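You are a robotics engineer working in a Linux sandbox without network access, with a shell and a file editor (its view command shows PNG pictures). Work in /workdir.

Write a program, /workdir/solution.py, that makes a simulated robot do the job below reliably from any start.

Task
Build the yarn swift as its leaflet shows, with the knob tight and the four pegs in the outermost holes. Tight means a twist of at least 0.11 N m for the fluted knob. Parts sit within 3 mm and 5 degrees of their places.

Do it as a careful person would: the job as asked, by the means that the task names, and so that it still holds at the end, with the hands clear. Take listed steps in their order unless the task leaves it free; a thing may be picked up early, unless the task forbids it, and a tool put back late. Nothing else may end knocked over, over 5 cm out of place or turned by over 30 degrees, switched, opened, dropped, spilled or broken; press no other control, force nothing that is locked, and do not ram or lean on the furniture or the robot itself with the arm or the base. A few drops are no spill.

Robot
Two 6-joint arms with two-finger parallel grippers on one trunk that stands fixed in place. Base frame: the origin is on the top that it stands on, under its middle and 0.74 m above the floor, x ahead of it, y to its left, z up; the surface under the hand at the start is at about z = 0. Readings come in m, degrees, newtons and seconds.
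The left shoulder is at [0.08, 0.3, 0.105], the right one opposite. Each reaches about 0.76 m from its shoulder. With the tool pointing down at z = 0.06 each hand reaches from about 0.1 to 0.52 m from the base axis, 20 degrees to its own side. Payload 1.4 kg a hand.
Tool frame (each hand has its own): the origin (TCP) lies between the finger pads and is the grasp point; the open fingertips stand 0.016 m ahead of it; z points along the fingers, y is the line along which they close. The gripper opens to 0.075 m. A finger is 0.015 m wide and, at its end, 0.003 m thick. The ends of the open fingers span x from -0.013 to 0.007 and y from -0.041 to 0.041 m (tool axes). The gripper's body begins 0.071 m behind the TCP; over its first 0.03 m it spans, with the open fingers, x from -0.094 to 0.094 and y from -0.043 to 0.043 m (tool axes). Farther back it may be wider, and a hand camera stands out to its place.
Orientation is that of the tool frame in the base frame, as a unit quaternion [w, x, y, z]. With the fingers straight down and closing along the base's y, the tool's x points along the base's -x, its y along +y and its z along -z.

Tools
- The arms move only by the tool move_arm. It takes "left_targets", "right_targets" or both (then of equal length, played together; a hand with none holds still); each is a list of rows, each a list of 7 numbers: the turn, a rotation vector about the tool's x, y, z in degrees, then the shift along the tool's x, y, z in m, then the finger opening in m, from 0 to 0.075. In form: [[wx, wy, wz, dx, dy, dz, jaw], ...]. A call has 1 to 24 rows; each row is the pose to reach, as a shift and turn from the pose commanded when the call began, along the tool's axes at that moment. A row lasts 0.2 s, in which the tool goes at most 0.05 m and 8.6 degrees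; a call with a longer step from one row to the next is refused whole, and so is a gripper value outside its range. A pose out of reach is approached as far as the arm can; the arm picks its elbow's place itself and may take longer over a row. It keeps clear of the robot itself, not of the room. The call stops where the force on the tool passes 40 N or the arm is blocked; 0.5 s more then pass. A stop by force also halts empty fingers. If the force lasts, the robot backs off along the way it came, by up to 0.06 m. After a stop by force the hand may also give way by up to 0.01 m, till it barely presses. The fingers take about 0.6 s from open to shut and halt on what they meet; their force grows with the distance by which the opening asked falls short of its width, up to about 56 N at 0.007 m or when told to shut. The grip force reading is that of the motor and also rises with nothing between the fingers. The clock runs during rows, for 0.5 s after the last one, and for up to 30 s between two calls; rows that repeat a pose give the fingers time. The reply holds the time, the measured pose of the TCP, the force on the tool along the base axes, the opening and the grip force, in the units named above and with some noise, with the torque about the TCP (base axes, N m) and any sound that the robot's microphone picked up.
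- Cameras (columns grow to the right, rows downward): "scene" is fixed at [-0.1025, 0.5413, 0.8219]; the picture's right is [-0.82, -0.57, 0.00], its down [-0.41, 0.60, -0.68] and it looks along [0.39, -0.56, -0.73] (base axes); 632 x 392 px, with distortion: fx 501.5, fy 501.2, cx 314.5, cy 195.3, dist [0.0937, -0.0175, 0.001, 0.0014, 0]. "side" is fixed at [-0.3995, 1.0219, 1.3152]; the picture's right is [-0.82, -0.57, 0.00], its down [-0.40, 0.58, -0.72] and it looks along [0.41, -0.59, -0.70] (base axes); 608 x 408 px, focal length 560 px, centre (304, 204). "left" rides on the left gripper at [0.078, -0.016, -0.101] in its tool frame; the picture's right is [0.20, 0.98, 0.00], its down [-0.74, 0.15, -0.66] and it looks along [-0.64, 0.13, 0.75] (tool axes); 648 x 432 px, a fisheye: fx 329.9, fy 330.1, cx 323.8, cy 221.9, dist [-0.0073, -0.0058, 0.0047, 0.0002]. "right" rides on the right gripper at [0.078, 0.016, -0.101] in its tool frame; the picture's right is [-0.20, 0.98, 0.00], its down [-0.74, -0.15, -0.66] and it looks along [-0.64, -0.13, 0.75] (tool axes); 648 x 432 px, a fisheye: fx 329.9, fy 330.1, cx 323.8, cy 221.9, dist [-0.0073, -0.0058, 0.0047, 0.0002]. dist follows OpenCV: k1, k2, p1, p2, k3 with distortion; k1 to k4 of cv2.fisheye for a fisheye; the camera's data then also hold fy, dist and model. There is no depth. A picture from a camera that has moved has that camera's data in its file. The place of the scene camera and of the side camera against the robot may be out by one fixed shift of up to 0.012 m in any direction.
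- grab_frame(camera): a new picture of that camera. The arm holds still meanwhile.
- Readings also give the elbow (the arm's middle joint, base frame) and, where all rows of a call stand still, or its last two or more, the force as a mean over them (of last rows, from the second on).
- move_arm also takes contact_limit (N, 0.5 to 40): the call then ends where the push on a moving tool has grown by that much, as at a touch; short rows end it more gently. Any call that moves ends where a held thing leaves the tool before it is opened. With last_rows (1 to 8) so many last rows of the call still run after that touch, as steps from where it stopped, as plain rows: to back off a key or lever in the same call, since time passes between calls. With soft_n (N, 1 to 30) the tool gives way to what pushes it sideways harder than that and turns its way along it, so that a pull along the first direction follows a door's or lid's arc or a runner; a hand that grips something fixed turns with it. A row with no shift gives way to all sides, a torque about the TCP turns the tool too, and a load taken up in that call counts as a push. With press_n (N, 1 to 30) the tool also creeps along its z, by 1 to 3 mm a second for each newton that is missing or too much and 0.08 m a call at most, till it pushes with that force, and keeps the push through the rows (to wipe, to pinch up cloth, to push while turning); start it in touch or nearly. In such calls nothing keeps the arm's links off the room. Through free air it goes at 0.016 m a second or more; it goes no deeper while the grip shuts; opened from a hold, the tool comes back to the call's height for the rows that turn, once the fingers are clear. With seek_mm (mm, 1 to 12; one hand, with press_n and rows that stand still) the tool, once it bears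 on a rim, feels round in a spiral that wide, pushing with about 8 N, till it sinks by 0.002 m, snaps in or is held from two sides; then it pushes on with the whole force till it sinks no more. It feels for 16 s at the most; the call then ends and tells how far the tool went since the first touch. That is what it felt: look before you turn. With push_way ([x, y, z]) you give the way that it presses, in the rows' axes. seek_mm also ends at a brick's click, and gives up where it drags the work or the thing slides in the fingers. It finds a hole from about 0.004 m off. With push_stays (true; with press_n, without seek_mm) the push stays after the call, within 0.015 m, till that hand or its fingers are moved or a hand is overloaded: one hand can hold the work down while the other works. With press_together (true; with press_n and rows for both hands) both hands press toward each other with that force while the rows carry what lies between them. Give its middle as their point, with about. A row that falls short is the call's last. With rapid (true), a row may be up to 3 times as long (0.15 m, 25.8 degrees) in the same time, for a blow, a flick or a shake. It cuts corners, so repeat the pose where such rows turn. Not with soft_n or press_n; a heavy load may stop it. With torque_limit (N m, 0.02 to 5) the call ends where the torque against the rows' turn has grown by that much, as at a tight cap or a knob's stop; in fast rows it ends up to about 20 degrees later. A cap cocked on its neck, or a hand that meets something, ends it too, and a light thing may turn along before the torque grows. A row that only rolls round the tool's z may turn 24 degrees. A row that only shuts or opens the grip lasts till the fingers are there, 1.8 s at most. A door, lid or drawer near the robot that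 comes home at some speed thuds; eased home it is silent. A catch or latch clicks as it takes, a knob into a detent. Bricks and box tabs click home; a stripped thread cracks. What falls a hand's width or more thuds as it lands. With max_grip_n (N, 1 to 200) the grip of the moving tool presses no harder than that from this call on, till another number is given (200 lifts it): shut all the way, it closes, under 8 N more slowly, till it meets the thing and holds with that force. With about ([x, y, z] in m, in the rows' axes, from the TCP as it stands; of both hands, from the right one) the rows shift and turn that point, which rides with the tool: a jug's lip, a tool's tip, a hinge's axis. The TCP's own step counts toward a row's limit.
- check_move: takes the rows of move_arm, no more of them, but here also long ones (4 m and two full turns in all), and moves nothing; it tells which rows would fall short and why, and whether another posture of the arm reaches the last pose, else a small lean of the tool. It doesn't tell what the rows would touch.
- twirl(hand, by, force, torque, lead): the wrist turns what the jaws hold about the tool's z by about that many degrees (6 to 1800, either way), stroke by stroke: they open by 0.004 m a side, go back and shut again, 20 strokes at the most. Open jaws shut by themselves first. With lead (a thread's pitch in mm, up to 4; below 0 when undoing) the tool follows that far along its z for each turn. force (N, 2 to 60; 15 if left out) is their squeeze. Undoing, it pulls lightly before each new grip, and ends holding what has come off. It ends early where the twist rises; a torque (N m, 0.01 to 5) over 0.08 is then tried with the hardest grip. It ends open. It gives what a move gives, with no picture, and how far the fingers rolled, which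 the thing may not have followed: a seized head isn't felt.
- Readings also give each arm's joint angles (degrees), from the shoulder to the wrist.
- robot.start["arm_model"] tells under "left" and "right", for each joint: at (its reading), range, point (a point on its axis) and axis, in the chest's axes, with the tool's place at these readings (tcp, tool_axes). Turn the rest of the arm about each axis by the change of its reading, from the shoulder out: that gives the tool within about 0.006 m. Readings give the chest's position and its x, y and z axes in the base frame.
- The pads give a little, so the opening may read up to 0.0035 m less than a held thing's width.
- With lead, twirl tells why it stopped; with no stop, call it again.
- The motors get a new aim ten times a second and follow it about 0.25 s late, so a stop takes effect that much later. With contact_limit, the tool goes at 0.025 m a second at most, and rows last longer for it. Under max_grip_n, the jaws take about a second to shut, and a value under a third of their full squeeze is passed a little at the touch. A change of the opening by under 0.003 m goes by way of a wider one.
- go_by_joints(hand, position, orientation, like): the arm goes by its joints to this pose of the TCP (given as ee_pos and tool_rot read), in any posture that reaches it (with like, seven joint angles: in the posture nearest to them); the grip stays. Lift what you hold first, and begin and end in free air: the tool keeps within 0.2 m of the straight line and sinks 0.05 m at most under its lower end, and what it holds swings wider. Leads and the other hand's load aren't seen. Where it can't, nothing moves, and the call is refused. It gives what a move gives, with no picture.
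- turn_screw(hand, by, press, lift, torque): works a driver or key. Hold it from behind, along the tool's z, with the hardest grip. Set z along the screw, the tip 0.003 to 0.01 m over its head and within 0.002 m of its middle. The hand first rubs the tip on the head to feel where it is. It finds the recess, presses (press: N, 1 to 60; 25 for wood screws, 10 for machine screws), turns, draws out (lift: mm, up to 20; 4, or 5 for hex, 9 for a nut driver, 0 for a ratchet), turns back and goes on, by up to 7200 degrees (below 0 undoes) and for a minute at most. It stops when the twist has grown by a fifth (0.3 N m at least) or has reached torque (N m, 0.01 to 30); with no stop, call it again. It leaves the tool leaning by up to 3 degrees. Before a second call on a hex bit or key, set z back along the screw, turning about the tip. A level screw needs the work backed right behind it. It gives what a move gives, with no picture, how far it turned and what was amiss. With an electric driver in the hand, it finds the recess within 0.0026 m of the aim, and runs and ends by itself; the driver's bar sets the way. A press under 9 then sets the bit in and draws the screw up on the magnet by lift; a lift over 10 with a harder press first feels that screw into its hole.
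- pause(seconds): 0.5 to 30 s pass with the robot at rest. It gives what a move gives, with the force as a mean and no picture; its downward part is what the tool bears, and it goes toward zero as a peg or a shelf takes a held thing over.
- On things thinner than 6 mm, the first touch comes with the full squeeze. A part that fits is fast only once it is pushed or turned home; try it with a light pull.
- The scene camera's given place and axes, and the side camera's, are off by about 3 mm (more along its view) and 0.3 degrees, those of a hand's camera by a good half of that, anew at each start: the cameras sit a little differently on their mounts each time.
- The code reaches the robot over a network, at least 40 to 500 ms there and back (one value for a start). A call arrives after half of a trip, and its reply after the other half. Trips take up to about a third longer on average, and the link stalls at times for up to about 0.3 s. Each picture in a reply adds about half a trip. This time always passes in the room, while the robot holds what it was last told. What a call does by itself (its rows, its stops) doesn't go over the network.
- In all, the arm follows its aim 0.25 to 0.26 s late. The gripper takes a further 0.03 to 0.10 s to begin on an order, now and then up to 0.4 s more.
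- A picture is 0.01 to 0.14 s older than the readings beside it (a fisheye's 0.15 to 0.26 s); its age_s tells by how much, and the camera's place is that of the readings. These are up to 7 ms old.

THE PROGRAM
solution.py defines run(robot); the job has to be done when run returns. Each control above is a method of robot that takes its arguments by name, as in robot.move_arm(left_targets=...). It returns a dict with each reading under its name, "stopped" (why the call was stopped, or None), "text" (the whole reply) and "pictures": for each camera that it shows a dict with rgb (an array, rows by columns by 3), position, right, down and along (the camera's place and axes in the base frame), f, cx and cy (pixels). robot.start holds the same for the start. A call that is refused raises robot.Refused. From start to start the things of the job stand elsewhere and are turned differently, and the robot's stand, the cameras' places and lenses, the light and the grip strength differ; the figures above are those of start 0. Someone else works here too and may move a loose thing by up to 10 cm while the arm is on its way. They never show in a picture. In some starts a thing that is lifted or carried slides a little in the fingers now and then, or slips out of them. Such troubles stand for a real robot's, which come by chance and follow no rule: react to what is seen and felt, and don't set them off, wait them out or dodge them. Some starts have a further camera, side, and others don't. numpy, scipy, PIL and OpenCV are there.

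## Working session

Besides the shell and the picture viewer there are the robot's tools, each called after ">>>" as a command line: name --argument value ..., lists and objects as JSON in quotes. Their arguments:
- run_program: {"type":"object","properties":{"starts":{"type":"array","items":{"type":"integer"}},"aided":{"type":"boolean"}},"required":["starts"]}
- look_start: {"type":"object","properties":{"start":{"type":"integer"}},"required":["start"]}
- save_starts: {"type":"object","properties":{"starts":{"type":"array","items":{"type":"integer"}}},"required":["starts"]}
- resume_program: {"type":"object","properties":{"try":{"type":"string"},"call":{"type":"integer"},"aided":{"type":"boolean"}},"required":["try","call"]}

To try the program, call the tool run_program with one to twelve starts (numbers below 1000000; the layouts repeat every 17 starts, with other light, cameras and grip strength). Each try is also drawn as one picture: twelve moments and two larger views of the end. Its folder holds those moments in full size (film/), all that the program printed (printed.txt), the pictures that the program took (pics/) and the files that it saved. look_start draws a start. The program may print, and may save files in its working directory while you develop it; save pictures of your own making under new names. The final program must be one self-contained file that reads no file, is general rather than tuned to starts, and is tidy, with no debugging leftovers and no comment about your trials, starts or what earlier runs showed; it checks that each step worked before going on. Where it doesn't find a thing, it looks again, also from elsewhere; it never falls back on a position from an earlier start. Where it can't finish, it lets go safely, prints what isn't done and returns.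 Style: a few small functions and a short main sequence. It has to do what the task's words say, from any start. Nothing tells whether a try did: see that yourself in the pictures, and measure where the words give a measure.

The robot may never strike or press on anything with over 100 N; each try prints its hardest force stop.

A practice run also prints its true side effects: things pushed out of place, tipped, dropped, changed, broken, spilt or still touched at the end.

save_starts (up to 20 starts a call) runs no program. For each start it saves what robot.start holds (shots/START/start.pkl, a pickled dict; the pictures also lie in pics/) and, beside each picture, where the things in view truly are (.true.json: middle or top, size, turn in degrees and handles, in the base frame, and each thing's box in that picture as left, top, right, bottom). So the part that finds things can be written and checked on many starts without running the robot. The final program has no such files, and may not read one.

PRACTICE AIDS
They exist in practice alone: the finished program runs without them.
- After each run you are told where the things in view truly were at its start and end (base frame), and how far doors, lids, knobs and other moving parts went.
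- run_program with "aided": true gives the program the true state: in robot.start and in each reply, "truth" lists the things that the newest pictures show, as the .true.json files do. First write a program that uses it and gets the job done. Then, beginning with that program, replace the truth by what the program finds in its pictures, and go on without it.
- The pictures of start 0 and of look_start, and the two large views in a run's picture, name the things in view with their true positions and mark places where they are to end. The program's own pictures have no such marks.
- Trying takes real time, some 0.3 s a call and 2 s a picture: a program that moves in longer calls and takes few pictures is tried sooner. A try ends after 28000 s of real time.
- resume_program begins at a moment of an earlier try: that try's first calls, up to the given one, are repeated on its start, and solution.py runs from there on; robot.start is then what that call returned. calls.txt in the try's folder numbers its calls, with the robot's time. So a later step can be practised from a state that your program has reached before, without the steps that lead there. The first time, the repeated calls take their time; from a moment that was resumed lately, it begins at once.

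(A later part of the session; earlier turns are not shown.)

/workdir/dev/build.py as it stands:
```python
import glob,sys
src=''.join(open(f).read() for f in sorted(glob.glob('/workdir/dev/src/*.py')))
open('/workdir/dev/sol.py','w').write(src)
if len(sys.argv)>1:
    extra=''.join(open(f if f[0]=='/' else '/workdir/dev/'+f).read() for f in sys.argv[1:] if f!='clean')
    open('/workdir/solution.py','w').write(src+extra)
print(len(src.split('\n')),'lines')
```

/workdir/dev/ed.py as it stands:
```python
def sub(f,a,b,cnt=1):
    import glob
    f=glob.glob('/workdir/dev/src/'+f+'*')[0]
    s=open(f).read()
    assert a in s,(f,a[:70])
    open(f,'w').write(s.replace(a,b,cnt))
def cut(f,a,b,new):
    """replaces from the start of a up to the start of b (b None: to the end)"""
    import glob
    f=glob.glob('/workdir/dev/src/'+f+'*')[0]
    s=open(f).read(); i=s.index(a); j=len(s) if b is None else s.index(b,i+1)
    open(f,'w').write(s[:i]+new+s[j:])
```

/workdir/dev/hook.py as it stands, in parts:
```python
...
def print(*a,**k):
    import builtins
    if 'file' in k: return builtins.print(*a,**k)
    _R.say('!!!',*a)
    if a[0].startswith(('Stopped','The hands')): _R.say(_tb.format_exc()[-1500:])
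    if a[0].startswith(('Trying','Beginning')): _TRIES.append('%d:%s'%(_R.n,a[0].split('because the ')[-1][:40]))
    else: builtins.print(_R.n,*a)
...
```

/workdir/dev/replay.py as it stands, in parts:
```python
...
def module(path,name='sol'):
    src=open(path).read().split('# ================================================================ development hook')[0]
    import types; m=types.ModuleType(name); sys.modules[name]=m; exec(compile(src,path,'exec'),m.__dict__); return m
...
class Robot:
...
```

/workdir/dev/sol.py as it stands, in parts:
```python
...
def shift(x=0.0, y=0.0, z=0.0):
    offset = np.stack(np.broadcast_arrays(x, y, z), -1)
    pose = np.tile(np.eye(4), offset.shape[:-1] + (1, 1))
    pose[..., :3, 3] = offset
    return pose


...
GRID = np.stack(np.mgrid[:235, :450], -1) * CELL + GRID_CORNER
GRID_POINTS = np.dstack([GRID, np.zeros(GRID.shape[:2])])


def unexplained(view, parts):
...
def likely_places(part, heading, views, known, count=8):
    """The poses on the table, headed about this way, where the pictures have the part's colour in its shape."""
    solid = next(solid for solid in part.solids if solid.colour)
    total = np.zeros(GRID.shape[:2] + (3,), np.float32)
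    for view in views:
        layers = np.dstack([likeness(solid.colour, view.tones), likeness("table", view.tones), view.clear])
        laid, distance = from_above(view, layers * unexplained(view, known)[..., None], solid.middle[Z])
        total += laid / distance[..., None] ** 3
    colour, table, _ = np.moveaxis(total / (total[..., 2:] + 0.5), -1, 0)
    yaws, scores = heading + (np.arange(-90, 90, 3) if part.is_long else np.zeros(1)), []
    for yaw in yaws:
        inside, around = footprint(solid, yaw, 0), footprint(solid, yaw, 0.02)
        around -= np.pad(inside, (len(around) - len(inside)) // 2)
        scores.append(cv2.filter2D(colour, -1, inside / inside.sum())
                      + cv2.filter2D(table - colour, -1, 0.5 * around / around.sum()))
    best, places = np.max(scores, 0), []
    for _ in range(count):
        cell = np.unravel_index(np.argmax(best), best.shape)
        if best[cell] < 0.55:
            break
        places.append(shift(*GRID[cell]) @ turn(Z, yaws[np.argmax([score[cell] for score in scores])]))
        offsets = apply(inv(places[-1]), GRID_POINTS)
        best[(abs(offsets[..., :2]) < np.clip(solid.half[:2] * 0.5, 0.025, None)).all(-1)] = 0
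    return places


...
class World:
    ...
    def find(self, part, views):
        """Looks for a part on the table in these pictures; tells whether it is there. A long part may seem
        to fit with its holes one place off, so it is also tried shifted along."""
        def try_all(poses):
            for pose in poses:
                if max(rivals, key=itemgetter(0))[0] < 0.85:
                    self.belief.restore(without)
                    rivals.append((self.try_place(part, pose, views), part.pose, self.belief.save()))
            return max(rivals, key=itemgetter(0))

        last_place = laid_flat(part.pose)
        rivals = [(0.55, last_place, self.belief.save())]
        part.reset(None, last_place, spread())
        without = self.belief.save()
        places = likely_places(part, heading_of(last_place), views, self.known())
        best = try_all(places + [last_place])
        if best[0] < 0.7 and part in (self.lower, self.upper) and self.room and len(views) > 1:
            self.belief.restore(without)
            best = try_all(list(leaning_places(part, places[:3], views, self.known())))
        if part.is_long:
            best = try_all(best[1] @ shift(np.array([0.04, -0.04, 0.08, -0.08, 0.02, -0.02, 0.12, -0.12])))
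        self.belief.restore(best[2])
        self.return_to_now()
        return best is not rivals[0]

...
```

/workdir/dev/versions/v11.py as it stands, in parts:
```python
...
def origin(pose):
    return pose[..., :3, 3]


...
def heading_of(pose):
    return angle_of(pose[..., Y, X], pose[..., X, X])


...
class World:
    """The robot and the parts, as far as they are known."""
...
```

```bash
cd /workdir/dev; export OMP_NUM_THREADS=1 OPENBLAS_NUM_THREADS=1; cat > t_fs2.py <<'E'
"""t_fs2.py version run...: replays the surveys; the chosen places against the truth, and the best false rivals"""
from replay import *
import time,json
m=module(sys.argv[1]); tp=m.World.try_place; fd=m.World.find
KIND={'swift foot':'foot','thick spacer':'spacer','nylon washer':'washer','lower swift arm':'arm','upper swift arm':'arm','fluted knob':'knob','peg block':'block'}
for run in sys.argv[2:]:
    R=Robot(run,29); T={}
    for src in [R.start]+[r for _,_,r in R.log[:28]]:
        for t in src.get('truth') or []:
            if t['name'] in KIND: T[t['name']]=np.array(t['centre'][:2])
    def off(part,pose):
        d=[np.linalg.norm(m.origin(pose)[:2]-c) for n,c in T.items() if KIND[n]==part.kind.split()[-1]]; return min(d or [np.nan])
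    L=[]; out=[]
    def tp2(W,part,pose,views):
        r=tp(W,part,pose,views); L.append((r,off(part,part.pose),m.origin(part.pose)[:2].copy(),m.heading_of(part.pose))); return r
    def fd2(W,part,views):
        L[:]=[]; r=fd(W,part,views); b=max(l[0] for l in L); F=[l for l in L if l[1]>(0.2 if part.is_long else 0.05) and l[0]>0.5]
        e=off(part,part.pose); s=''
        if not r or e>0.008: s+=' ERR%.0f'%(1000*e)
        if F: f=max(F,key=lambda l:l[0]); s+=' false %.2f (%.0f %.0f %.0f)'%(f[0],*(1000*f[2]),f[3])
        if s or b<0.75: out.append('%s %.2f%s'%(part.kind[:3],b,s))
        return r
    m.World.try_place,m.World.find=tp2,fd2; t0=time.time()
    class Stop(BaseException): pass
    def stop(*a): raise Done
    m.World.tell_arms_apart=stop
    try: m.run(R)
    except Done: pass
    n=int(run.split('start')[-1]); print(os.path.basename(run),'L%d'%(n%17),'; '.join(out),'t%.0f'%(time.time()-t0),flush=True)
E
R=($(ls -d /workdir/runs/04[0357]_start* | while read r; do [ -f $r/log.pkl ] && echo $r; done)); echo ${#R[@]}; A=(); B=(); for i in "${!R[@]}"; do if (( i%2 )); then A+=("${R[$i]}"); else B+=("${R[$i]}"); fi; done
(python t_fs2.py versions/v11.py "${A[@]}" > /tmp/fa.txt 2>&1 &); timeout 560 python t_fs2.py versions/v11.py "${B[@]}" > /tmp/fb.txt 2>&1; sleep 10; sort -t L -k2 -n /tmp/fa.txt /tmp/fb.txt
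```

```text
37
043_start119 L0 blo 0.98 false 0.60 (-154 91 -90); spa 0.72 false 0.53 (407 492 0) t16
045_start136 L0 upp 0.96 false 0.68 (-145 894 -90); blo 0.98 false 0.57 (-155 93 -90); spa 0.79 false 0.52 (78 227 0) t15
043_start120 L1  t11
045_start137 L1  t10
040_start104 L2 upp 0.83 false 0.54 (157 308 -3) t24
043_start121 L2  t26
045_start138 L2  t13
047_start1005 L2 upp 0.70 ERR773 false 0.70 (-96 916 -90) t14
040_start105 L3 low 0.82 false 0.62 (156 -215 -3); upp 0.93 false 0.62 (154 -215 -2) t29
045_start139 L3 upp 0.77 false 0.52 (711 433 13) t20
040_start106 L4  t14
043_start123 L4 was 0.82 false 0.51 (321 706 -0) t15
040_start107 L5  t12
045_start141 L5 was 0.74 t12
045_start158 L5  t11
045_start175 L5  t14
045_start209 L5  t12
043_start125 L6  t10
040_start109 L7  t8
043_start126 L7  t11
040_start110 L8 spa 0.78 false 0.56 (466 427 -0) t10
040_start111 L9 low 0.82 false 0.53 (-98 876 -90); upp 0.78 false 0.58 (-97 784 -90) t32
043_start128 L9 was 0.83 false 0.52 (546 215 0) t15
040_start112 L10  t10
040_start113 L11 was 0.84 false 0.51 (575 -9 0); kno 0.96 false 0.77 (401 453 6) t15
043_start130 L11  t14
040_start114 L12 spa 0.81 false 0.51 (78 -224 -0) t12
045_start131 L12  t17
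045_start148 L12 spa 0.75 false 0.51 (465 531 -0) t9
045_start165 L12 was 0.69 t11
045_start216 L12 spa 0.72 t10
043_start132 L13 spa 0.76 false 0.59 (465 327 -0) t14
043_start133 L14 blo 0.98 false 0.55 (-154 61 -90); spa 0.78 false 0.51 (414 375 -0) t18
040_start117 L15  t8
043_start134 L15 upp 0.86 ERR8 t9
040_start118 L16 upp 0.84 false 0.55 (136 190 -2) t25
043_start135 L16 upp 0.84 false 0.56 (137 190 -2) t23
```

```bash
cd /workdir/dev; export OMP_NUM_THREADS=1 OPENBLAS_NUM_THREADS=1; python - <<'E'
from ed import *
sub('40','''GRID_POINTS = np.dstack([GRID, np.zeros(GRID.shape[:2])])
''','''GRID_POINTS = np.dstack([GRID, np.zeros(GRID.shape[:2])])
WITHIN_REACH = (GRID[..., X] > 0) & (norm(abs(GRID) - [0.06, 0.3], axis=2) < 0.6)
''')
sub('40','''    """The poses on the table, headed about this way, where the pictures have the part's colour in its shape."""
''','''    """The poses within reach, headed about this way, where the pictures have the part's colour in its shape."""
''')
sub('40','''    best, places = np.max(scores, 0), []
''','''    best, places = np.max(scores, 0) * WITHIN_REACH, []
''')
sub('40','''        if part.is_long:
            best = try_all(best[1] @ shift(np.array([0.04, -0.04, 0.08, -0.08, 0.02, -0.02, 0.12, -0.12])))
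''','''        for score, pose, _ in sorted(rivals, key=itemgetter(0), reverse=True)[:3]:
            if part.is_long and score >= rivals[0][0]:
                best = try_all(pose @ shift(np.array([0.04, -0.04, 0.08, -0.08, 0.02, -0.02, 0.12, -0.12])))
''')
E
python build.py; python lint.py; cp sol.py versions/v12.py; diff versions/v11.py versions/v12.py
R=($(ls -d /workdir/runs/04[0357]_start* | while read r; do [ -f $r/log.pkl ] && echo $r; done)); A=(); B=(); for i in "${!R[@]}"; do if (( i%2 )); then A+=("${R[$i]}"); else B+=("${R[$i]}"); fi; done
(python t_fs2.py versions/v12.py "${A[@]}" > /tmp/fa.txt 2>&1 &); timeout 560 python t_fs2.py versions/v12.py "${B[@]}" > /tmp/fb.txt 2>&1; sleep 10; sort -t L -k2 -n /tmp/fa.txt /tmp/fb.txt
```

```text
2014 lines
unused top run
619a620
> WITHIN_REACH = (GRID[..., X] > 0) & (norm(abs(GRID) - [0.06, 0.3], axis=2) < 0.6)
648c649
<     """The poses on the table, headed about this way, where the pictures have the part's colour in its shape."""
---
>     """The poses within reach, headed about this way, where the pictures have the part's colour in its shape."""
662c663
<     best, places = np.max(scores, 0), []
---
>     best, places = np.max(scores, 0) * WITHIN_REACH, []
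822,823c823,825
<         if part.is_long:
<             best = try_all(best[1] @ shift(np.array([0.04, -0.04, 0.08, -0.08, 0.02, -0.02, 0.12, -0.12])))
---
>         for score, pose, _ in sorted(rivals, key=itemgetter(0), reverse=True)[:3]:
>             if part.is_long and score >= rivals[0][0]:
>                 best = try_all(pose @ shift(np.array([0.04, -0.04, 0.08, -0.08, 0.02, -0.02, 0.12, -0.12])))
043_start119 L0 spa 0.72 false 0.53 (407 492 0) t14
045_start136 L0  t15
043_start120 L1  t10
045_start137 L1  t9
040_start104 L2 upp 0.83 false 0.54 (157 308 -3) t38
043_start121 L2 upp 0.79 false 0.59 (122 309 -3) t42
045_start138 L2  t13
047_start1005 L2 upp 0.83 false 0.52 (157 309 -4) t33
040_start105 L3 low 0.86 false 0.62 (156 -215 -3) t41
045_start139 L3  t31
040_start106 L4  t18
043_start123 L4 was 0.82 false 0.51 (321 706 -0) t17
040_start107 L5  t13
045_start141 L5 was 0.74 t15
045_start158 L5  t12
045_start175 L5  t15
045_start209 L5  t12
043_start125 L6  t8
040_start109 L7  t9
043_start126 L7  t11
040_start110 L8 spa 0.78 false 0.56 (466 427 -0) t10
040_start111 L9  t60
043_start128 L9 was 0.83 false 0.52 (546 215 0) t12
040_start112 L10 was 0.83 false 0.52 (562 -14 -0) t12
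040_start113 L11 was 0.84 false 0.51 (575 -9 0); kno 0.96 false 0.77 (401 453 6) t15
043_start130 L11  t14
040_start114 L12 spa 0.81 false 0.51 (78 -224 -0) t10
045_start131 L12  t14
045_start148 L12 spa 0.75 false 0.51 (465 531 -0) t10
045_start165 L12 was 0.69 t10
045_start216 L12 spa 0.72 t10
043_start132 L13 spa 0.76 false 0.59 (465 327 -0) t15
043_start133 L14 spa 0.78 false 0.51 (414 375 -0) t10
040_start117 L15  t8
043_start134 L15 upp 0.86 ERR8 t9
040_start118 L16 upp 0.84 false 0.72 (56 194 -2) t40
043_start135 L16 upp 0.84 false 0.73 (57 194 -2) t38
```

```bash
cd /workdir/dev; export OMP_NUM_THREADS=1 OPENBLAS_NUM_THREADS=1; python - <<'E'
from ed import *
sub('40','''            if part.is_long and score >= rivals[0][0]:
''','''            if part.is_long and score >= max(best[0] - 0.15, rivals[0][0]):
''')
sub('40','''        to fit with its holes one place off, so it is also tried shifted along."""
''','''        to fit with its holes one place off, so its best fits are also tried shifted along."""
''')
E
python build.py; python lint.py; cp sol.py versions/v12.py
cd /workdir/runs; (python ../dev/t_fs2.py ../dev/versions/v12.py 047_start1005 040_start104 040_start105 040_start118 045_start175 > /tmp/fa.txt 2>&1 &); python ../dev/t_fs2.py ../dev/versions/v12.py 043_start121 043_start135 040_start111 045_start139 043_start134 > /tmp/fb.txt 2>&1; sleep 8; sort -t L -k2 -n /tmp/fa.txt /tmp/fb.txt; cd /workdir/dev; python build.py clean; cmp ../solution.py versions/v12.py && cp ../solution.py versions/final_v12.py; awk 'length>120' ../solution.py | wc -l; python -c "print([ (s,s%17) for s in (2008,2018,2019,2020,2021,2022,2009,2015,2010,2011,2025)])"
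```

```text
2014 lines
unused top run
040_start104 L2 upp 0.83 false 0.54 (157 308 -3) t24
043_start121 L2  t24
047_start1005 L2  t20
040_start105 L3 low 0.86 false 0.62 (156 -215 -3) t32
045_start139 L3  t20
045_start175 L5  t14
040_start111 L9  t37
043_start134 L15 upp 0.86 ERR8 t7
040_start118 L16 upp 0.84 false 0.55 (136 190 -2) t20
043_start135 L16 upp 0.84 false 0.56 (137 190 -2) t21
2014 lines
0
[(2008, 2), (2018, 12), (2019, 13), (2020, 14), (2021, 15), (2022, 16), (2009, 3), (2015, 9), (2010, 4), (2011, 5), (2025, 2)]
```

>>> run_program --starts '[1005,2008,2018,2019,2020,2021,2022,2009,2015,2010,2011,2025]' --aided false

```text
start 1005: the program ran to its end; ended at 880 s after 470 calls; force stops 0; side effects: none; picture: runs/048_start1005/film.png
truly, at the start (base frame, m): swift foot middle [0.408, -0.046, 0.045], turned -117.0 degrees; thick spacer middle [0.399, -0.2, 0.011], turned -107.0 degrees; nylon washer middle [0.325, -0.215, 0.004], turned 68.0 degrees; lower swift arm middle [0.364, 0.295, 0.01], turned -3.0 degrees; upper swift arm middle [0.375, -0.319, 0.01], turned 173.0 degrees; swift peg middle [0.247, 0.167, 0.072], turned -104.0 degrees; swift peg middle [0.291, 0.156, 0.072], turned -104.0 degrees; swift peg middle [0.334, 0.145, 0.072], turned -104.0 degrees; swift peg middle [0.378, 0.134, 0.072], turned -104.0 degrees; fluted knob middle [0.26, 0.022, 0.013], turned 84.0 degrees; tulip bloom middle [0.4, 0.45, 0.02], turned -90.0 degrees; peg block middle [0.313, 0.151, 0.012], turned -104.0 degrees; tulip bloom middle [0.3, 0.45, 0.02], turned -90.0 degrees; tulip bloom middle [0.35, 0.525, 0.02], turned -90.0 degrees; tulip bloom middle [0.45, 0.525, 0.02], turned -90.0 degrees; tulip bloom middle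 [0.25, 0.525, 0.02], turned -90.0 degrees
truly, at the end (base frame, m): swift foot middle [0.298, -0.092, 0.045], turned -120.0 degrees; thick spacer middle [0.299, -0.092, 0.037], turned -107.0 degrees; nylon washer middle [0.299, -0.092, 0.072], turned 112.0 degrees; lower swift arm middle [0.299, -0.092, 0.058], turned -29.0 degrees; upper swift arm middle [0.299, -0.092, 0.058], turned -119.0 degrees; swift peg middle [0.474, -0.189, 0.116], turned -118.0 degrees; swift peg middle [0.202, -0.267, 0.116], turned -164.0 degrees; swift peg middle [0.124, 0.005, 0.116], turned -134.0 degrees; swift peg middle [0.395, 0.083, 0.116], turned -104.0 degrees; fluted knob middle [0.298, -0.092, 0.09], turned 105.0 degrees; tulip bloom middle [0.25, 0.525, 0.02], turned -90.0 degrees; tulip bloom middle [0.3, 0.45, 0.02], turned -90.0 degrees; tulip bloom middle [0.35, 0.525, 0.02], turned -90.0 degrees; tulip bloom middle [0.4, 0.45, 0.02], turned -90.0 degrees; soil pad middle [0.245, 0.75, 0.026], turned -90.0 degrees; tulip bloom middle [0.45, 0.525, 0.02], turned -90.0 degrees
The yarn swift is built.

start 2008: the program ran to its end; ended at 939 s after 486 calls; force stops 0; side effects: none; picture: runs/048_start2008/film.png
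truly, at the start (base frame, m): swift foot middle [0.408, -0.046, 0.045], turned -117.0 degrees; thick spacer middle [0.399, -0.2, 0.011], turned -107.0 degrees; nylon washer middle [0.325, -0.215, 0.004], turned 68.0 degrees; lower swift arm middle [0.364, 0.295, 0.01], turned -3.0 degrees; upper swift arm middle [0.375, -0.319, 0.01], turned 173.0 degrees; swift peg middle [0.247, 0.167, 0.072], turned -104.0 degrees; swift peg middle [0.291, 0.156, 0.072], turned -104.0 degrees; swift peg middle [0.334, 0.145, 0.072], turned -104.0 degrees; swift peg middle [0.378, 0.134, 0.072], turned -104.0 degrees; fluted knob middle [0.26, 0.022, 0.013], turned 84.0 degrees; tulip bloom middle [0.4, 0.45, 0.02], turned -90.0 degrees; peg block middle [0.313, 0.151, 0.012], turned -104.0 degrees; tulip bloom middle [0.3, 0.45, 0.02], turned -90.0 degrees; tulip bloom middle [0.35, 0.525, 0.02], turned -90.0 degrees; tulip bloom middle [0.45, 0.525, 0.02], turned -90.0 degrees; tulip bloom middle [0.25, 0.525, 0.02], turned -90.0 degrees
truly, at the end (base frame, m): swift foot middle [0.339, -0.087, 0.045], turned -83.0 degrees; thick spacer middle [0.339, -0.087, 0.037], turned -73.0 degrees; nylon washer middle [0.339, -0.087, 0.072], turned 110.0 degrees; lower swift arm middle [0.339, -0.087, 0.058], turned -23.0 degrees; upper swift arm middle [0.339, -0.087, 0.058], turned -113.0 degrees; swift peg middle [0.523, -0.165, 0.116], turned -114.0 degrees; swift peg middle [0.261, -0.271, 0.116], turned -129.0 degrees; swift peg middle [0.155, -0.01, 0.116], turned -128.0 degrees; swift peg middle [0.417, 0.097, 0.116], turned -97.0 degrees; fluted knob middle [0.339, -0.087, 0.09], turned 180.0 degrees; tulip bloom middle [0.25, 0.525, 0.02], turned -90.0 degrees; tulip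 bloom middle [0.3, 0.45, 0.02], turned -90.0 degrees; tulip bloom middle [0.35, 0.525, 0.02], turned -90.0 degrees; tulip bloom middle [0.4, 0.45, 0.02], turned -90.0 degrees; soil pad middle [0.245, 0.75, 0.026], turned -90.0 degrees; tulip bloom middle [0.45, 0.525, 0.02], turned -90.0 degrees
The yarn swift is built.

start 2018: the program ran to its end; ended at 605 s after 124 calls; force stops 0; side effects: none; picture: runs/048_start2018/film.png
truly, at the start (base frame, m): swift foot middle [0.36, 0.008, 0.045], turned -95.0 degrees; thick spacer middle [0.157, -0.224, 0.011], turned -46.0 degrees; nylon washer middle [0.434, -0.135, 0.004], turned 9.0 degrees; lower swift arm middle [0.405, 0.302, 0.01], turned -20.0 degrees; upper swift arm middle [0.35, -0.375, 0.01], turned 58.0 degrees; swift peg middle [0.319, 0.155, 0.072], turned -95.0 degrees; swift peg middle [0.364, 0.151, 0.072], turned -95.0 degrees; swift peg middle [0.409, 0.147, 0.072], turned -95.0 degrees; swift peg middle [0.454, 0.143, 0.072], turned -95.0 degrees; fluted knob middle [0.139, -0.079, 0.013], turned -32.0 degrees; tulip bloom middle [0.4, 0.45, 0.02], turned -90.0 degrees; peg block middle [0.386, 0.149, 0.012], turned -95.0 degrees; tulip bloom middle [0.3, 0.45, 0.02], turned -90.0 degrees; tulip bloom middle [0.35, 0.525, 0.02], turned -90.0 degrees; tulip bloom middle [0.45, 0.525, 0.02], turned -90.0 degrees; tulip bloom middle [0.25, 0.525, 0.02], turned -90.0 degrees
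truly, at the end (base frame, m): swift foot middle [0.285, 0.021, 0.045], turned -95.0 degrees; thick spacer middle [0.285, 0.021, 0.037], turned -107.0 degrees; nylon washer middle [0.434, -0.135, 0.004], turned 9.0 degrees; lower swift arm middle [0.383, 0.265, 0.017], turned -42.0 degrees; upper swift arm middle [0.35, -0.375, 0.01], turned 58.0 degrees; swift peg middle [0.314, 0.155, 0.072], turned -99.0 degrees; swift peg middle [0.359, 0.148, 0.072], turned -99.0 degrees; swift peg middle [0.403, 0.141, 0.072], turned -99.0 degrees; swift peg middle [0.447, 0.134, 0.072], turned -91.0 degrees; fluted knob middle [0.139, -0.079, 0.013], turned -32.0 degrees; tulip bloom middle [0.25, 0.525, 0.02], turned -90.0 degrees; tulip bloom middle [0.3, 0.45, 0.02], turned -90.0 degrees; tulip bloom middle [0.35, 0.525, 0.02], turned -90.0 degrees; tulip bloom middle [0.4, 0.45, 0.02], turned -90.0 degrees; soil pad middle [0.245, 0.75, 0.026], turned -90.0 degrees; tulip bloom middle [0.45, 0.525, 0.02], turned -90.0 degrees
Trying again, because the left arm was stopped (stopped in row 12 (left hand): the held thing left the tool; the commanded pose is now the measured one).
Stopped, because the lower arm is not to be found. Not done: the lower arm, the upper arm, the washer, the knob, the pegs.

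start 2019: the program ran to its end; ended at 885 s after 470 calls; force stops 0; side effects: none; picture: runs/048_start2019/film.png
truly, at the start (base frame, m): swift foot middle [0.393, -0.25, 0.045], turned 152.0 degrees; thick spacer middle [0.213, -0.246, 0.011], turned -175.0 degrees; nylon washer middle [0.238, -0.149, 0.004], turned -102.0 degrees; lower swift arm middle [0.454, 0.117, 0.01], turned 178.0 degrees; upper swift arm middle [0.24, -0.483, 0.01], turned 0.0 degrees; swift peg middle [0.229, -0.028, 0.072], turned -108.0 degrees; swift peg middle [0.272, -0.042, 0.072], turned -108.0 degrees; swift peg middle [0.314, -0.056, 0.072], turned -108.0 degrees; swift peg middle [0.357, -0.07, 0.072], turned -108.0 degrees; fluted knob middle [0.232, -0.324, 0.013], turned -167.0 degrees; tulip bloom middle [0.4, 0.25, 0.02], turned -90.0 degrees; tulip bloom middle [0.35, 0.325, 0.02], turned -90.0 degrees; tulip bloom middle [0.45, 0.325, 0.02], turned -90.0 degrees; tulip bloom middle [0.3, 0.25, 0.02], turned -90.0 degrees; tulip bloom middle [0.25, 0.325, 0.02], turned -90.0 degrees; leaflet middle [0.633, -0.217, 0.133], turned -87.0 degrees
truly, at the end (base frame, m): swift foot middle [0.357, -0.281, 0.045], turned 157.0 degrees; thick spacer middle [0.357, -0.28, 0.037], turned -159.0 degrees; nylon washer middle [0.356, -0.281, 0.072], turned -114.0 degrees; lower swift arm middle [0.356, -0.28, 0.058], turned 149.0 degrees; upper swift arm middle [0.357, -0.28, 0.058], turned 60.0 degrees; swift peg middle [0.528, -0.383, 0.116], turned -136.0 degrees; swift peg middle [0.255, -0.453, 0.116], turned -136.0 degrees; swift peg middle [0.185, -0.178, 0.116], turned -106.0 degrees; swift peg middle [0.458, -0.108, 0.116], turned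 -106.0 degrees; fluted knob middle [0.357, -0.281, 0.09], turned -121.0 degrees; soil pad middle [0.245, 0.55, 0.026], turned -90.0 degrees; tulip bloom middle [0.25, 0.325, 0.02], turned -90.0 degrees; clay planter middle [0.37, 0.55, 0.023], turned -90.0 degrees; tulip bloom middle [0.35, 0.325, 0.02], turned -90.0 degrees; tulip bloom middle [0.3, 0.25, 0.02], turned -90.0 degrees; tulip bloom middle [0.45, 0.325, 0.02], turned -90.0 degrees
The yarn swift is built.

start 2020: the program ran to its end; ended at 1068 s after 535 calls; force stops 0; side effects: none; picture: runs/048_start2020/film.png
truly, at the start (base frame, m): swift foot middle [0.327, -0.169, 0.045], turned -79.0 degrees; thick spacer middle [0.175, -0.193, 0.011], turned 64.0 degrees; nylon washer middle [0.446, -0.333, 0.004], turned -169.0 degrees; lower swift arm middle [0.357, 0.14, 0.01], turned -1.0 degrees; upper swift arm middle [0.435, -0.492, 0.01], turned -168.0 degrees; swift peg middle [0.119, 0.002, 0.072], turned -100.0 degrees; swift peg middle [0.163, -0.006, 0.072], turned -100.0 degrees; swift peg middle [0.207, -0.014, 0.072], turned -100.0 degrees; swift peg middle [0.251, -0.022, 0.072], turned -100.0 degrees; fluted knob middle [0.332, -0.328, 0.013], turned 163.0 degrees; tulip bloom middle [0.35, 0.3, 0.02], turned -90.0 degrees; tulip bloom middle [0.4, 0.375, 0.02], turned -90.0 degrees; tulip bloom middle [0.3, 0.375, 0.02], turned -90.0 degrees; tulip bloom middle [0.25, 0.3, 0.02], turned -90.0 degrees; tulip bloom middle [0.2, 0.375, 0.02], turned -90.0 degrees; leaflet middle [0.603, -0.17, 0.133], turned -90.0 degrees
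truly, at the end (base frame, m): swift foot middle [0.331, -0.198, 0.045], turned -85.0 degrees; nylon washer middle [0.33, -0.198, 0.072], turned -173.0 degrees; lower swift arm middle [0.33, -0.197, 0.058], turned 53.0 degrees; upper swift arm middle [0.33, -0.198, 0.058], turned 143.0 degrees; swift peg middle [0.17, -0.077, 0.116], turned 157.0 degrees; swift peg middle [0.451, -0.037, 0.116], turned -128.0 degrees; swift peg middle [0.21, -0.357, 0.116], turned -111.0 degrees; swift peg middle [0.49, -0.318, 0.116], turned -113.0 degrees; fluted knob middle [0.331, -0.198, 0.09], turned 157.0 degrees; soil pad middle [0.195, 0.6, 0.026], turned -90.0 degrees; tulip bloom middle [0.2, 0.375, 0.02], turned -90.0 degrees; tulip bloom middle [0.3, 0.375, 0.02], turned -90.0 degrees; clay planter middle [0.32, 0.6, 0.023], turned -90.0 degrees; tulip bloom middle [0.25, 0.3, 0.02], turned -90.0 degrees; tulip bloom middle [0.4, 0.375, 0.02], turned -90.0 degrees; tulip bloom middle [0.35, 0.3, 0.02], turned -90.0 degrees
Trying again, because the right arm was stopped (stopped in row 11 (right hand): the held thing left the tool; the commanded pose is now the measured one).
Beginning the step anew, because no hand can bring the spacer to its place.
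Trying again, because the foot is not where it was.
Trying again, because the right arm was stopped (stopped in row 6 (right hand): the held thing left the tool; the commanded pose is now the measured one).
Trying again, because the right arm was stopped (stopped in row 6 (right hand): the held thing left the tool; the commanded pose is now the measured one).
The yarn swift is built.

start 2021: the program ran to its end; ended at 690 s after 416 calls; force stops 0; side effects: none; picture: runs/048_start2021/film.png
truly, at the start (base frame, m): swift foot middle [0.185, 0.145, 0.045], turned 7.0 degrees; thick spacer middle [0.126, -0.016, 0.011], turned -162.0 degrees; nylon washer middle [0.283, -0.002, 0.004], turned 9.0 degrees; lower swift arm middle [0.314, 0.492, 0.01], turned -5.0 degrees; upper swift arm middle [0.483, -0.152, 0.01], turned -177.0 degrees; swift peg middle [0.356, 0.253, 0.072], turned -65.0 degrees; swift peg middle [0.397, 0.273, 0.072], turned -65.0 degrees; swift peg middle [0.437, 0.292, 0.072], turned -65.0 degrees; swift peg middle [0.478, 0.311, 0.072], turned -65.0 degrees; fluted knob middle [0.405, 0.091, 0.013], turned -126.0 degrees; tulip bloom middle [0.3, 0.65, 0.02], turned -90.0 degrees; tulip bloom middle [0.25, 0.725, 0.02], turned -90.0 degrees; tulip bloom middle [0.4, 0.65, 0.02], turned -90.0 degrees; tulip bloom middle [0.35, 0.725, 0.02], turned -90.0 degrees; peg block middle [0.417, 0.282, 0.012], turned -65.0 degrees; tulip bloom middle [0.45, 0.725, 0.02], turned -90.0 degrees
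truly, at the end (base frame, m): swift foot middle [0.185, 0.145, 0.045], turned 5.0 degrees; thick spacer middle [0.184, 0.145, 0.037], turned -162.0 degrees; nylon washer middle [0.185, 0.145, 0.072], turned 10.0 degrees; lower swift arm middle [0.185, 0.145, 0.058], turned 1.0 degrees; upper swift arm middle [0.185, 0.146, 0.058], turned -89.0 degrees; swift peg middle [0.182, 0.345, 0.116], turned -44.0 degrees; swift peg middle [0.189, -0.055, 0.116], turned -104.0 degrees; swift peg middle [-0.015, 0.144, 0.116], turned -166.0 degrees; swift peg middle [0.385, 0.147, 0.116], turned -73.0 degrees; fluted knob middle [0.185, 0.145, 0.09], turned -136.0 degrees; tulip bloom middle [0.3, 0.65, 0.02], turned -90.0 degrees; tulip bloom middle [0.25, 0.725, 0.02], turned -90.0 degrees; tulip bloom middle [0.4, 0.65, 0.02], turned -90.0 degrees; tulip bloom middle [0.35, 0.725, 0.02], turned -90.0 degrees; peg block middle [0.416, 0.282, 0.012], turned -65.0 degrees; tulip bloom middle [0.45, 0.725, 0.02], turned -90.0 degrees
The yarn swift is built.

start 2022: the program ran to its end; ended at 876 s after 465 calls; force stops 0; side effects: none; picture: runs/048_start2022/film.png
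truly, at the start (base frame, m): swift foot middle [0.291, -0.123, 0.045], turned -119.0 degrees; thick spacer middle [0.345, -0.508, 0.011], turned -61.0 degrees; nylon washer middle [0.121, -0.2, 0.004], turned 161.0 degrees; lower swift arm middle [0.377, 0.182, 0.01], turned 178.0 degrees; upper swift arm middle [0.32, -0.395, 0.01], turned -1.0 degrees; swift peg middle [0.186, 0.082, 0.072], turned -101.0 degrees; swift peg middle [0.231, 0.074, 0.072], turned -101.0 degrees; swift peg middle [0.275, 0.065, 0.072], turned -101.0 degrees; swift peg middle [0.319, 0.057, 0.072], turned -101.0 degrees; fluted knob middle [0.245, -0.279, 0.013], turned -6.0 degrees; tulip bloom middle [0.3, 0.35, 0.02], turned -90.0 degrees; tulip bloom middle [0.35, 0.425, 0.02], turned -90.0 degrees; leaflet middle [0.516, -0.116, 0.133], turned -90.0 degrees; tulip bloom middle [0.25, 0.425, 0.02], turned -90.0 degrees; tulip bloom middle [0.2, 0.35, 0.02], turned -90.0 degrees; peg block middle [0.253, 0.07, 0.012], turned -101.0 degrees
truly, at the end (base frame, m): swift foot middle [0.196, -0.055, 0.045], turned -111.0 degrees; thick spacer middle [0.195, -0.056, 0.037], turned -40.0 degrees; nylon washer middle [0.196, -0.055, 0.072], turned -158.0 degrees; lower swift arm middle [0.196, -0.056, 0.058], turned 115.0 degrees; upper swift arm middle [0.196, -0.056, 0.058], turned 26.0 degrees; swift peg middle [0.11, 0.125, 0.116], turned -139.0 degrees; swift peg middle [0.281, -0.236, 0.116], turned -110.0 degrees; swift peg middle [0.376, 0.03, 0.116], turned -103.0 degrees; swift peg middle [0.015, -0.141, 0.116], turned -18.0 degrees; fluted knob middle [0.196, -0.055, 0.09], turned -7.0 degrees; tulip bloom middle [0.25, 0.425, 0.02], turned -90.0 degrees; soil pad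 middle [0.145, 0.65, 0.026], turned -90.0 degrees; tulip bloom middle [0.2, 0.35, 0.02], turned -90.0 degrees; clay planter middle [0.27, 0.65, 0.023], turned -90.0 degrees; tulip bloom middle [0.35, 0.425, 0.02], turned -90.0 degrees; tulip bloom middle [0.3, 0.35, 0.02], turned -90.0 degrees
The yarn swift is built.

start 2009: the program ran to its end; ended at 887 s after 468 calls; force stops 0; side effects: none; picture: runs/048_start2009/film.png
truly, at the start (base frame, m): swift foot middle [0.346, 0.014, 0.045], turned 105.0 degrees; thick spacer middle [0.164, -0.011, 0.011], turned 8.0 degrees; nylon washer middle [0.156, 0.152, 0.004], turned -91.0 degrees; lower swift arm middle [0.5, 0.386, 0.01], turned -167.0 degrees; upper swift arm middle [0.356, -0.223, 0.01], turned -2.0 degrees; swift peg middle [0.235, 0.161, 0.072], turned -76.0 degrees; swift peg middle [0.279, 0.172, 0.072], turned -76.0 degrees; swift peg middle [0.323, 0.183, 0.072], turned -76.0 degrees; swift peg middle [0.366, 0.193, 0.072], turned -76.0 degrees; fluted knob middle [0.497, 0.27, 0.013], turned -127.0 degrees; peg block middle [0.301, 0.177, 0.012], turned -76.0 degrees; tulip bloom middle [0.4, 0.55, 0.02], turned -90.0 degrees; tulip bloom middle [0.3, 0.55, 0.02], turned -90.0 degrees; leaflet middle [0.644, 0.08, 0.133], turned -90.0 degrees; tulip bloom middle [0.35, 0.625, 0.02], turned -90.0 degrees; tulip bloom middle [0.45, 0.625, 0.02], turned -90.0 degrees
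truly, at the end (base frame, m): swift foot middle [0.365, -0.015, 0.045], turned 109.0 degrees; thick spacer middle [0.365, -0.015, 0.037], turned -4.0 degrees; nylon washer middle [0.366, -0.015, 0.072], turned -115.0 degrees; lower swift arm middle [0.365, -0.015, 0.058], turned 143.0 degrees; upper swift arm middle [0.366, -0.015, 0.058], turned 53.0 degrees; swift peg middle [0.245, -0.174, 0.116], turned -82.0 degrees; swift peg middle [0.526, -0.134, 0.116], turned -112.0 degrees; swift peg middle [0.486, 0.144, 0.116], turned -52.0 degrees; swift peg middle [0.205, 0.104, 0.116], turned -51.0 degrees; fluted knob middle [0.365, -0.015, 0.09], turned -137.0 degrees; tulip bloom middle [0.3, 0.55, 0.02], turned -90.0 degrees; tulip bloom middle [0.25, 0.625, 0.02], turned -90.0 degrees; tulip bloom middle [0.35, 0.625, 0.02], turned -90.0 degrees; tulip bloom middle [0.4, 0.55, 0.02], turned -90.0 degrees; peg block middle [0.3, 0.177, 0.012], turned -76.0 degrees; tulip bloom middle [0.45, 0.625, 0.02], turned -90.0 degrees
Trying again, because the foot is not where it was.
The yarn swift is built.

start 2015: the program ran to its end; ended at 758 s after 443 calls; force stops 0; side effects: none; picture: runs/048_start2015/film.png
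truly, at the start (base frame, m): swift foot middle [0.384, 0.199, 0.045], turned -97.0 degrees; thick spacer middle [0.165, 0.17, 0.011], turned -151.0 degrees; nylon washer middle [0.316, 0.022, 0.004], turned 84.0 degrees; lower swift arm middle [0.45, 0.531, 0.01], turned 12.0 degrees; upper swift arm middle [0.256, -0.139, 0.01], turned -18.0 degrees; swift peg middle [0.332, 0.372, 0.072], turned -99.0 degrees; swift peg middle [0.376, 0.365, 0.072], turned -99.0 degrees; swift peg middle [0.421, 0.358, 0.072], turned -99.0 degrees; swift peg middle [0.465, 0.351, 0.072], turned -99.0 degrees; fluted knob middle [0.222, 0.267, 0.013], turned -161.0 degrees; tulip bloom middle [0.3, 0.65, 0.02], turned -90.0 degrees; tulip bloom middle [0.25, 0.725, 0.02], turned -90.0 degrees; tulip bloom middle [0.35, 0.725, 0.02], turned -90.0 degrees; tulip bloom middle [0.4, 0.65, 0.02], turned -90.0 degrees; tulip bloom middle [0.45, 0.725, 0.02], turned -90.0 degrees; peg block middle [0.399, 0.361, 0.012], turned -99.0 degrees
truly, at the end (base frame, m): swift foot middle [0.349, 0.229, 0.045], turned -90.0 degrees; thick spacer middle [0.349, 0.229, 0.037], turned -146.0 degrees; nylon washer middle [0.349, 0.229, 0.072], turned 114.0 degrees; lower swift arm middle [0.349, 0.229, 0.058], turned -56.0 degrees; upper swift arm middle [0.349, 0.229, 0.058], turned 34.0 degrees; swift peg middle [0.236, 0.394, 0.116], turned -100.0 degrees; swift peg middle [0.183, 0.117, 0.116], turned -132.0 degrees; swift peg middle [0.462, 0.063, 0.116], turned -116.0 degrees; swift peg middle [0.515, 0.34, 0.116], turned -101.0 degrees; fluted knob middle [0.349, 0.229, 0.09], turned 169.0 degrees; tulip bloom middle [0.3, 0.65, 0.02], turned -90.0 degrees; tulip bloom middle [0.25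, 0.725, 0.02], turned -90.0 degrees; peg block middle [0.397, 0.362, 0.012], turned -99.0 degrees; tulip bloom middle [0.4, 0.65, 0.02], turned -90.0 degrees; tulip bloom middle [0.35, 0.725, 0.02], turned -90.0 degrees; tulip bloom middle [0.45, 0.725, 0.02], turned -90.0 degrees
Trying again, because the washer is not where it was.
The yarn swift is built.

start 2010: the program ran to its end; ended at 828 s after 413 calls; force stops 0; side effects: none; picture: runs/048_start2010/film.png
truly, at the start (base frame, m): swift foot middle [0.297, 0.186, 0.045], turned -17.0 degrees; thick spacer middle [0.194, 0.029, 0.011], turned 165.0 degrees; nylon washer middle [0.329, 0.05, 0.004], turned -93.0 degrees; lower swift arm middle [0.484, 0.338, 0.01], turned 94.0 degrees; upper swift arm middle [0.28, -0.103, 0.01], turned 4.0 degrees; swift peg middle [0.266, 0.394, 0.072], turned -95.0 degrees; swift peg middle [0.311, 0.39, 0.072], turned -95.0 degrees; swift peg middle [0.356, 0.386, 0.072], turned -95.0 degrees; swift peg middle [0.401, 0.382, 0.072], turned -95.0 degrees; fluted knob middle [0.431, -0.207, 0.013], turned 115.0 degrees; tulip bloom middle [0.3, 0.65, 0.02], turned -90.0 degrees; tulip bloom middle [0.25, 0.725, 0.02], turned -90.0 degrees; tulip bloom middle [0.35, 0.725, 0.02], turned -90.0 degrees; tulip bloom middle [0.4, 0.65, 0.02], turned -90.0 degrees; tulip bloom middle [0.45, 0.725, 0.02], turned -90.0 degrees; peg block middle [0.333, 0.388, 0.012], turned -95.0 degrees
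truly, at the end (base frame, m): swift foot middle [0.297, 0.187, 0.045], turned -18.0 degrees; thick spacer middle [0.298, 0.187, 0.037], turned 163.0 degrees; nylon washer middle [0.297, 0.187, 0.072], turned -79.0 degrees; lower swift arm middle [0.298, 0.187, 0.058], turned 34.0 degrees; upper swift arm middle [0.297, 0.187, 0.058], turned -56.0 degrees; swift peg middle [0.187, 0.353, 0.116], turned -100.0 degrees; swift peg middle [0.131, 0.077, 0.116], turned -146.0 degrees; swift peg middle [0.464, 0.298, 0.116], turned -101.0 degrees; swift peg middle [0.408, 0.021, 0.116], turned -131.0 degrees; fluted knob middle [0.297, 0.187, 0.09], turned 132.0 degrees; tulip bloom middle [0.3, 0.65, 0.02], turned -90.0 degrees; peg block middle [0.333, 0.388, 0.012], turned -95.0 degrees; tulip bloom middle [0.25, 0.725, 0.02], turned -90.0 degrees; tulip bloom middle [0.4, 0.65, 0.02], turned -90.0 degrees; tulip bloom middle [0.35, 0.725, 0.02], turned -90.0 degrees; tulip bloom middle [0.45, 0.725, 0.02], turned -90.0 degrees
The yarn swift is built.

start 2011: the program ran to its end; ended at 855 s after 465 calls; force stops 0; side effects: none; picture: runs/048_start2011/film.png
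truly, at the start (base frame, m): swift foot middle [0.261, -0.03, 0.045], turned -18.0 degrees; thick spacer middle [0.415, -0.093, 0.011], turned 52.0 degrees; nylon washer middle [0.483, -0.123, 0.004], turned 105.0 degrees; lower swift arm middle [0.139, 0.237, 0.01], turned 45.0 degrees; upper swift arm middle [0.488, -0.244, 0.01], turned 51.0 degrees; swift peg middle [0.138, 0.065, 0.072], turned -36.0 degrees; swift peg middle [0.165, 0.101, 0.072], turned -36.0 degrees; swift peg middle [0.192, 0.137, 0.072], turned -36.0 degrees; swift peg middle [0.218, 0.173, 0.072], turned -36.0 degrees; fluted knob middle [0.365, -0.225, 0.013], turned 35.0 degrees; leaflet middle [0.492, 0.157, 0.133], turned -38.0 degrees; peg block middle [0.178, 0.119, 0.012], turned -36.0 degrees; tulip bloom middle [0.0, 0.354, 0.02], turned -45.0 degrees; tulip bloom middle [-0.018, 0.442, 0.02], turned -45.0 degrees; tulip bloom middle [-0.071, 0.283, 0.02], turned -45.0 degrees; tulip bloom middle [-0.088, 0.371, 0.02], turned -45.0 degrees
truly, at the end (base frame, m): swift foot middle [0.272, -0.062, 0.045], turned -14.0 degrees; thick spacer middle [0.272, -0.062, 0.037], turned 55.0 degrees; nylon washer middle [0.272, -0.061, 0.072], turned 89.0 degrees; lower swift arm middle [0.272, -0.062, 0.058], turned 5.0 degrees; upper swift arm middle [0.272, -0.062, 0.058], turned 96.0 degrees; swift peg middle [0.294, -0.26, 0.116], turned -129.0 degrees; swift peg middle [0.251, 0.137, 0.116], turned 76.0 degrees; swift peg middle [0.471, -0.043, 0.116], turned -39.0 degrees; swift peg middle [0.073, -0.08, 0.116], turned -115.0 degrees; fluted knob middle [0.272, -0.062, 0.09], turned 4.0 degrees; tulip bloom middle [-0.018, 0.442, 0.02], turned -45.0 degrees; tulip bloom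 middle [0.0, 0.354, 0.02], turned -45.0 degrees; tulip bloom middle [-0.088, 0.371, 0.02], turned -45.0 degrees; tulip bloom middle [-0.071, 0.283, 0.02], turned -45.0 degrees; leaflet middle [-0.05, 0.727, 0.133], turned -45.0 degrees; peg block middle [0.178, 0.119, 0.012], turned -36.0 degrees
Trying again, because the left arm was stopped (left hand out of reach, approached as far as the arm can).
The yarn swift is built.

start 2025: the program ran to its end; ended at 1024 s after 493 calls; force stops 0; side effects: none; picture: runs/048_start2025/film.png
truly, at the start (base frame, m): swift foot middle [0.408, -0.046, 0.045], turned -117.0 degrees; thick spacer middle [0.399, -0.2, 0.011], turned -107.0 degrees; nylon washer middle [0.325, -0.215, 0.004], turned 68.0 degrees; lower swift arm middle [0.364, 0.295, 0.01], turned -3.0 degrees; upper swift arm middle [0.375, -0.319, 0.01], turned 173.0 degrees; swift peg middle [0.247, 0.167, 0.072], turned -104.0 degrees; swift peg middle [0.291, 0.156, 0.072], turned -104.0 degrees; swift peg middle [0.334, 0.145, 0.072], turned -104.0 degrees; swift peg middle [0.378, 0.134, 0.072], turned -104.0 degrees; fluted knob middle [0.26, 0.022, 0.013], turned 84.0 degrees; tulip bloom middle [0.4, 0.45, 0.02], turned -90.0 degrees; peg block middle [0.313, 0.151, 0.012], turned -104.0 degrees; tulip bloom middle [0.3, 0.45, 0.02], turned -90.0 degrees; tulip bloom middle [0.35, 0.525, 0.02], turned -90.0 degrees; tulip bloom middle [0.45, 0.525, 0.02], turned -90.0 degrees; tulip bloom middle [0.25, 0.525, 0.02], turned -90.0 degrees
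truly, at the end (base frame, m): swift foot middle [0.301, -0.091, 0.045], turned -117.0 degrees; thick spacer middle [0.301, -0.091, 0.037], turned -108.0 degrees; nylon washer middle [0.301, -0.091, 0.072], turned 99.0 degrees; lower swift arm middle [0.301, -0.091, 0.058], turned -28.0 degrees; upper swift arm middle [0.301, -0.091, 0.058], turned -118.0 degrees; swift peg middle [0.478, -0.184, 0.116], turned -103.0 degrees; swift peg middle [0.207, -0.268, 0.116], turned -163.0 degrees; swift peg middle [0.125, 0.003, 0.116], turned -133.0 degrees; swift peg middle [0.395, 0.086, 0.116], turned -103.0 degrees; fluted knob middle [0.301, -0.091, 0.09], turned 121.0 degrees; tulip bloom middle [0.25, 0.525, 0.02], turned -90.0 degrees; tulip bloom middle [0.3, 0.45, 0.02], turned -90.0 degrees; tulip bloom middle [0.35, 0.525, 0.02], turned -90.0 degrees; tulip bloom middle [0.4, 0.45, 0.02], turned -90.0 degrees; soil pad middle [0.245, 0.75, 0.026], turned -90.0 degrees; tulip bloom middle [0.45, 0.525, 0.02], turned -90.0 degrees
The yarn swift is built.
```

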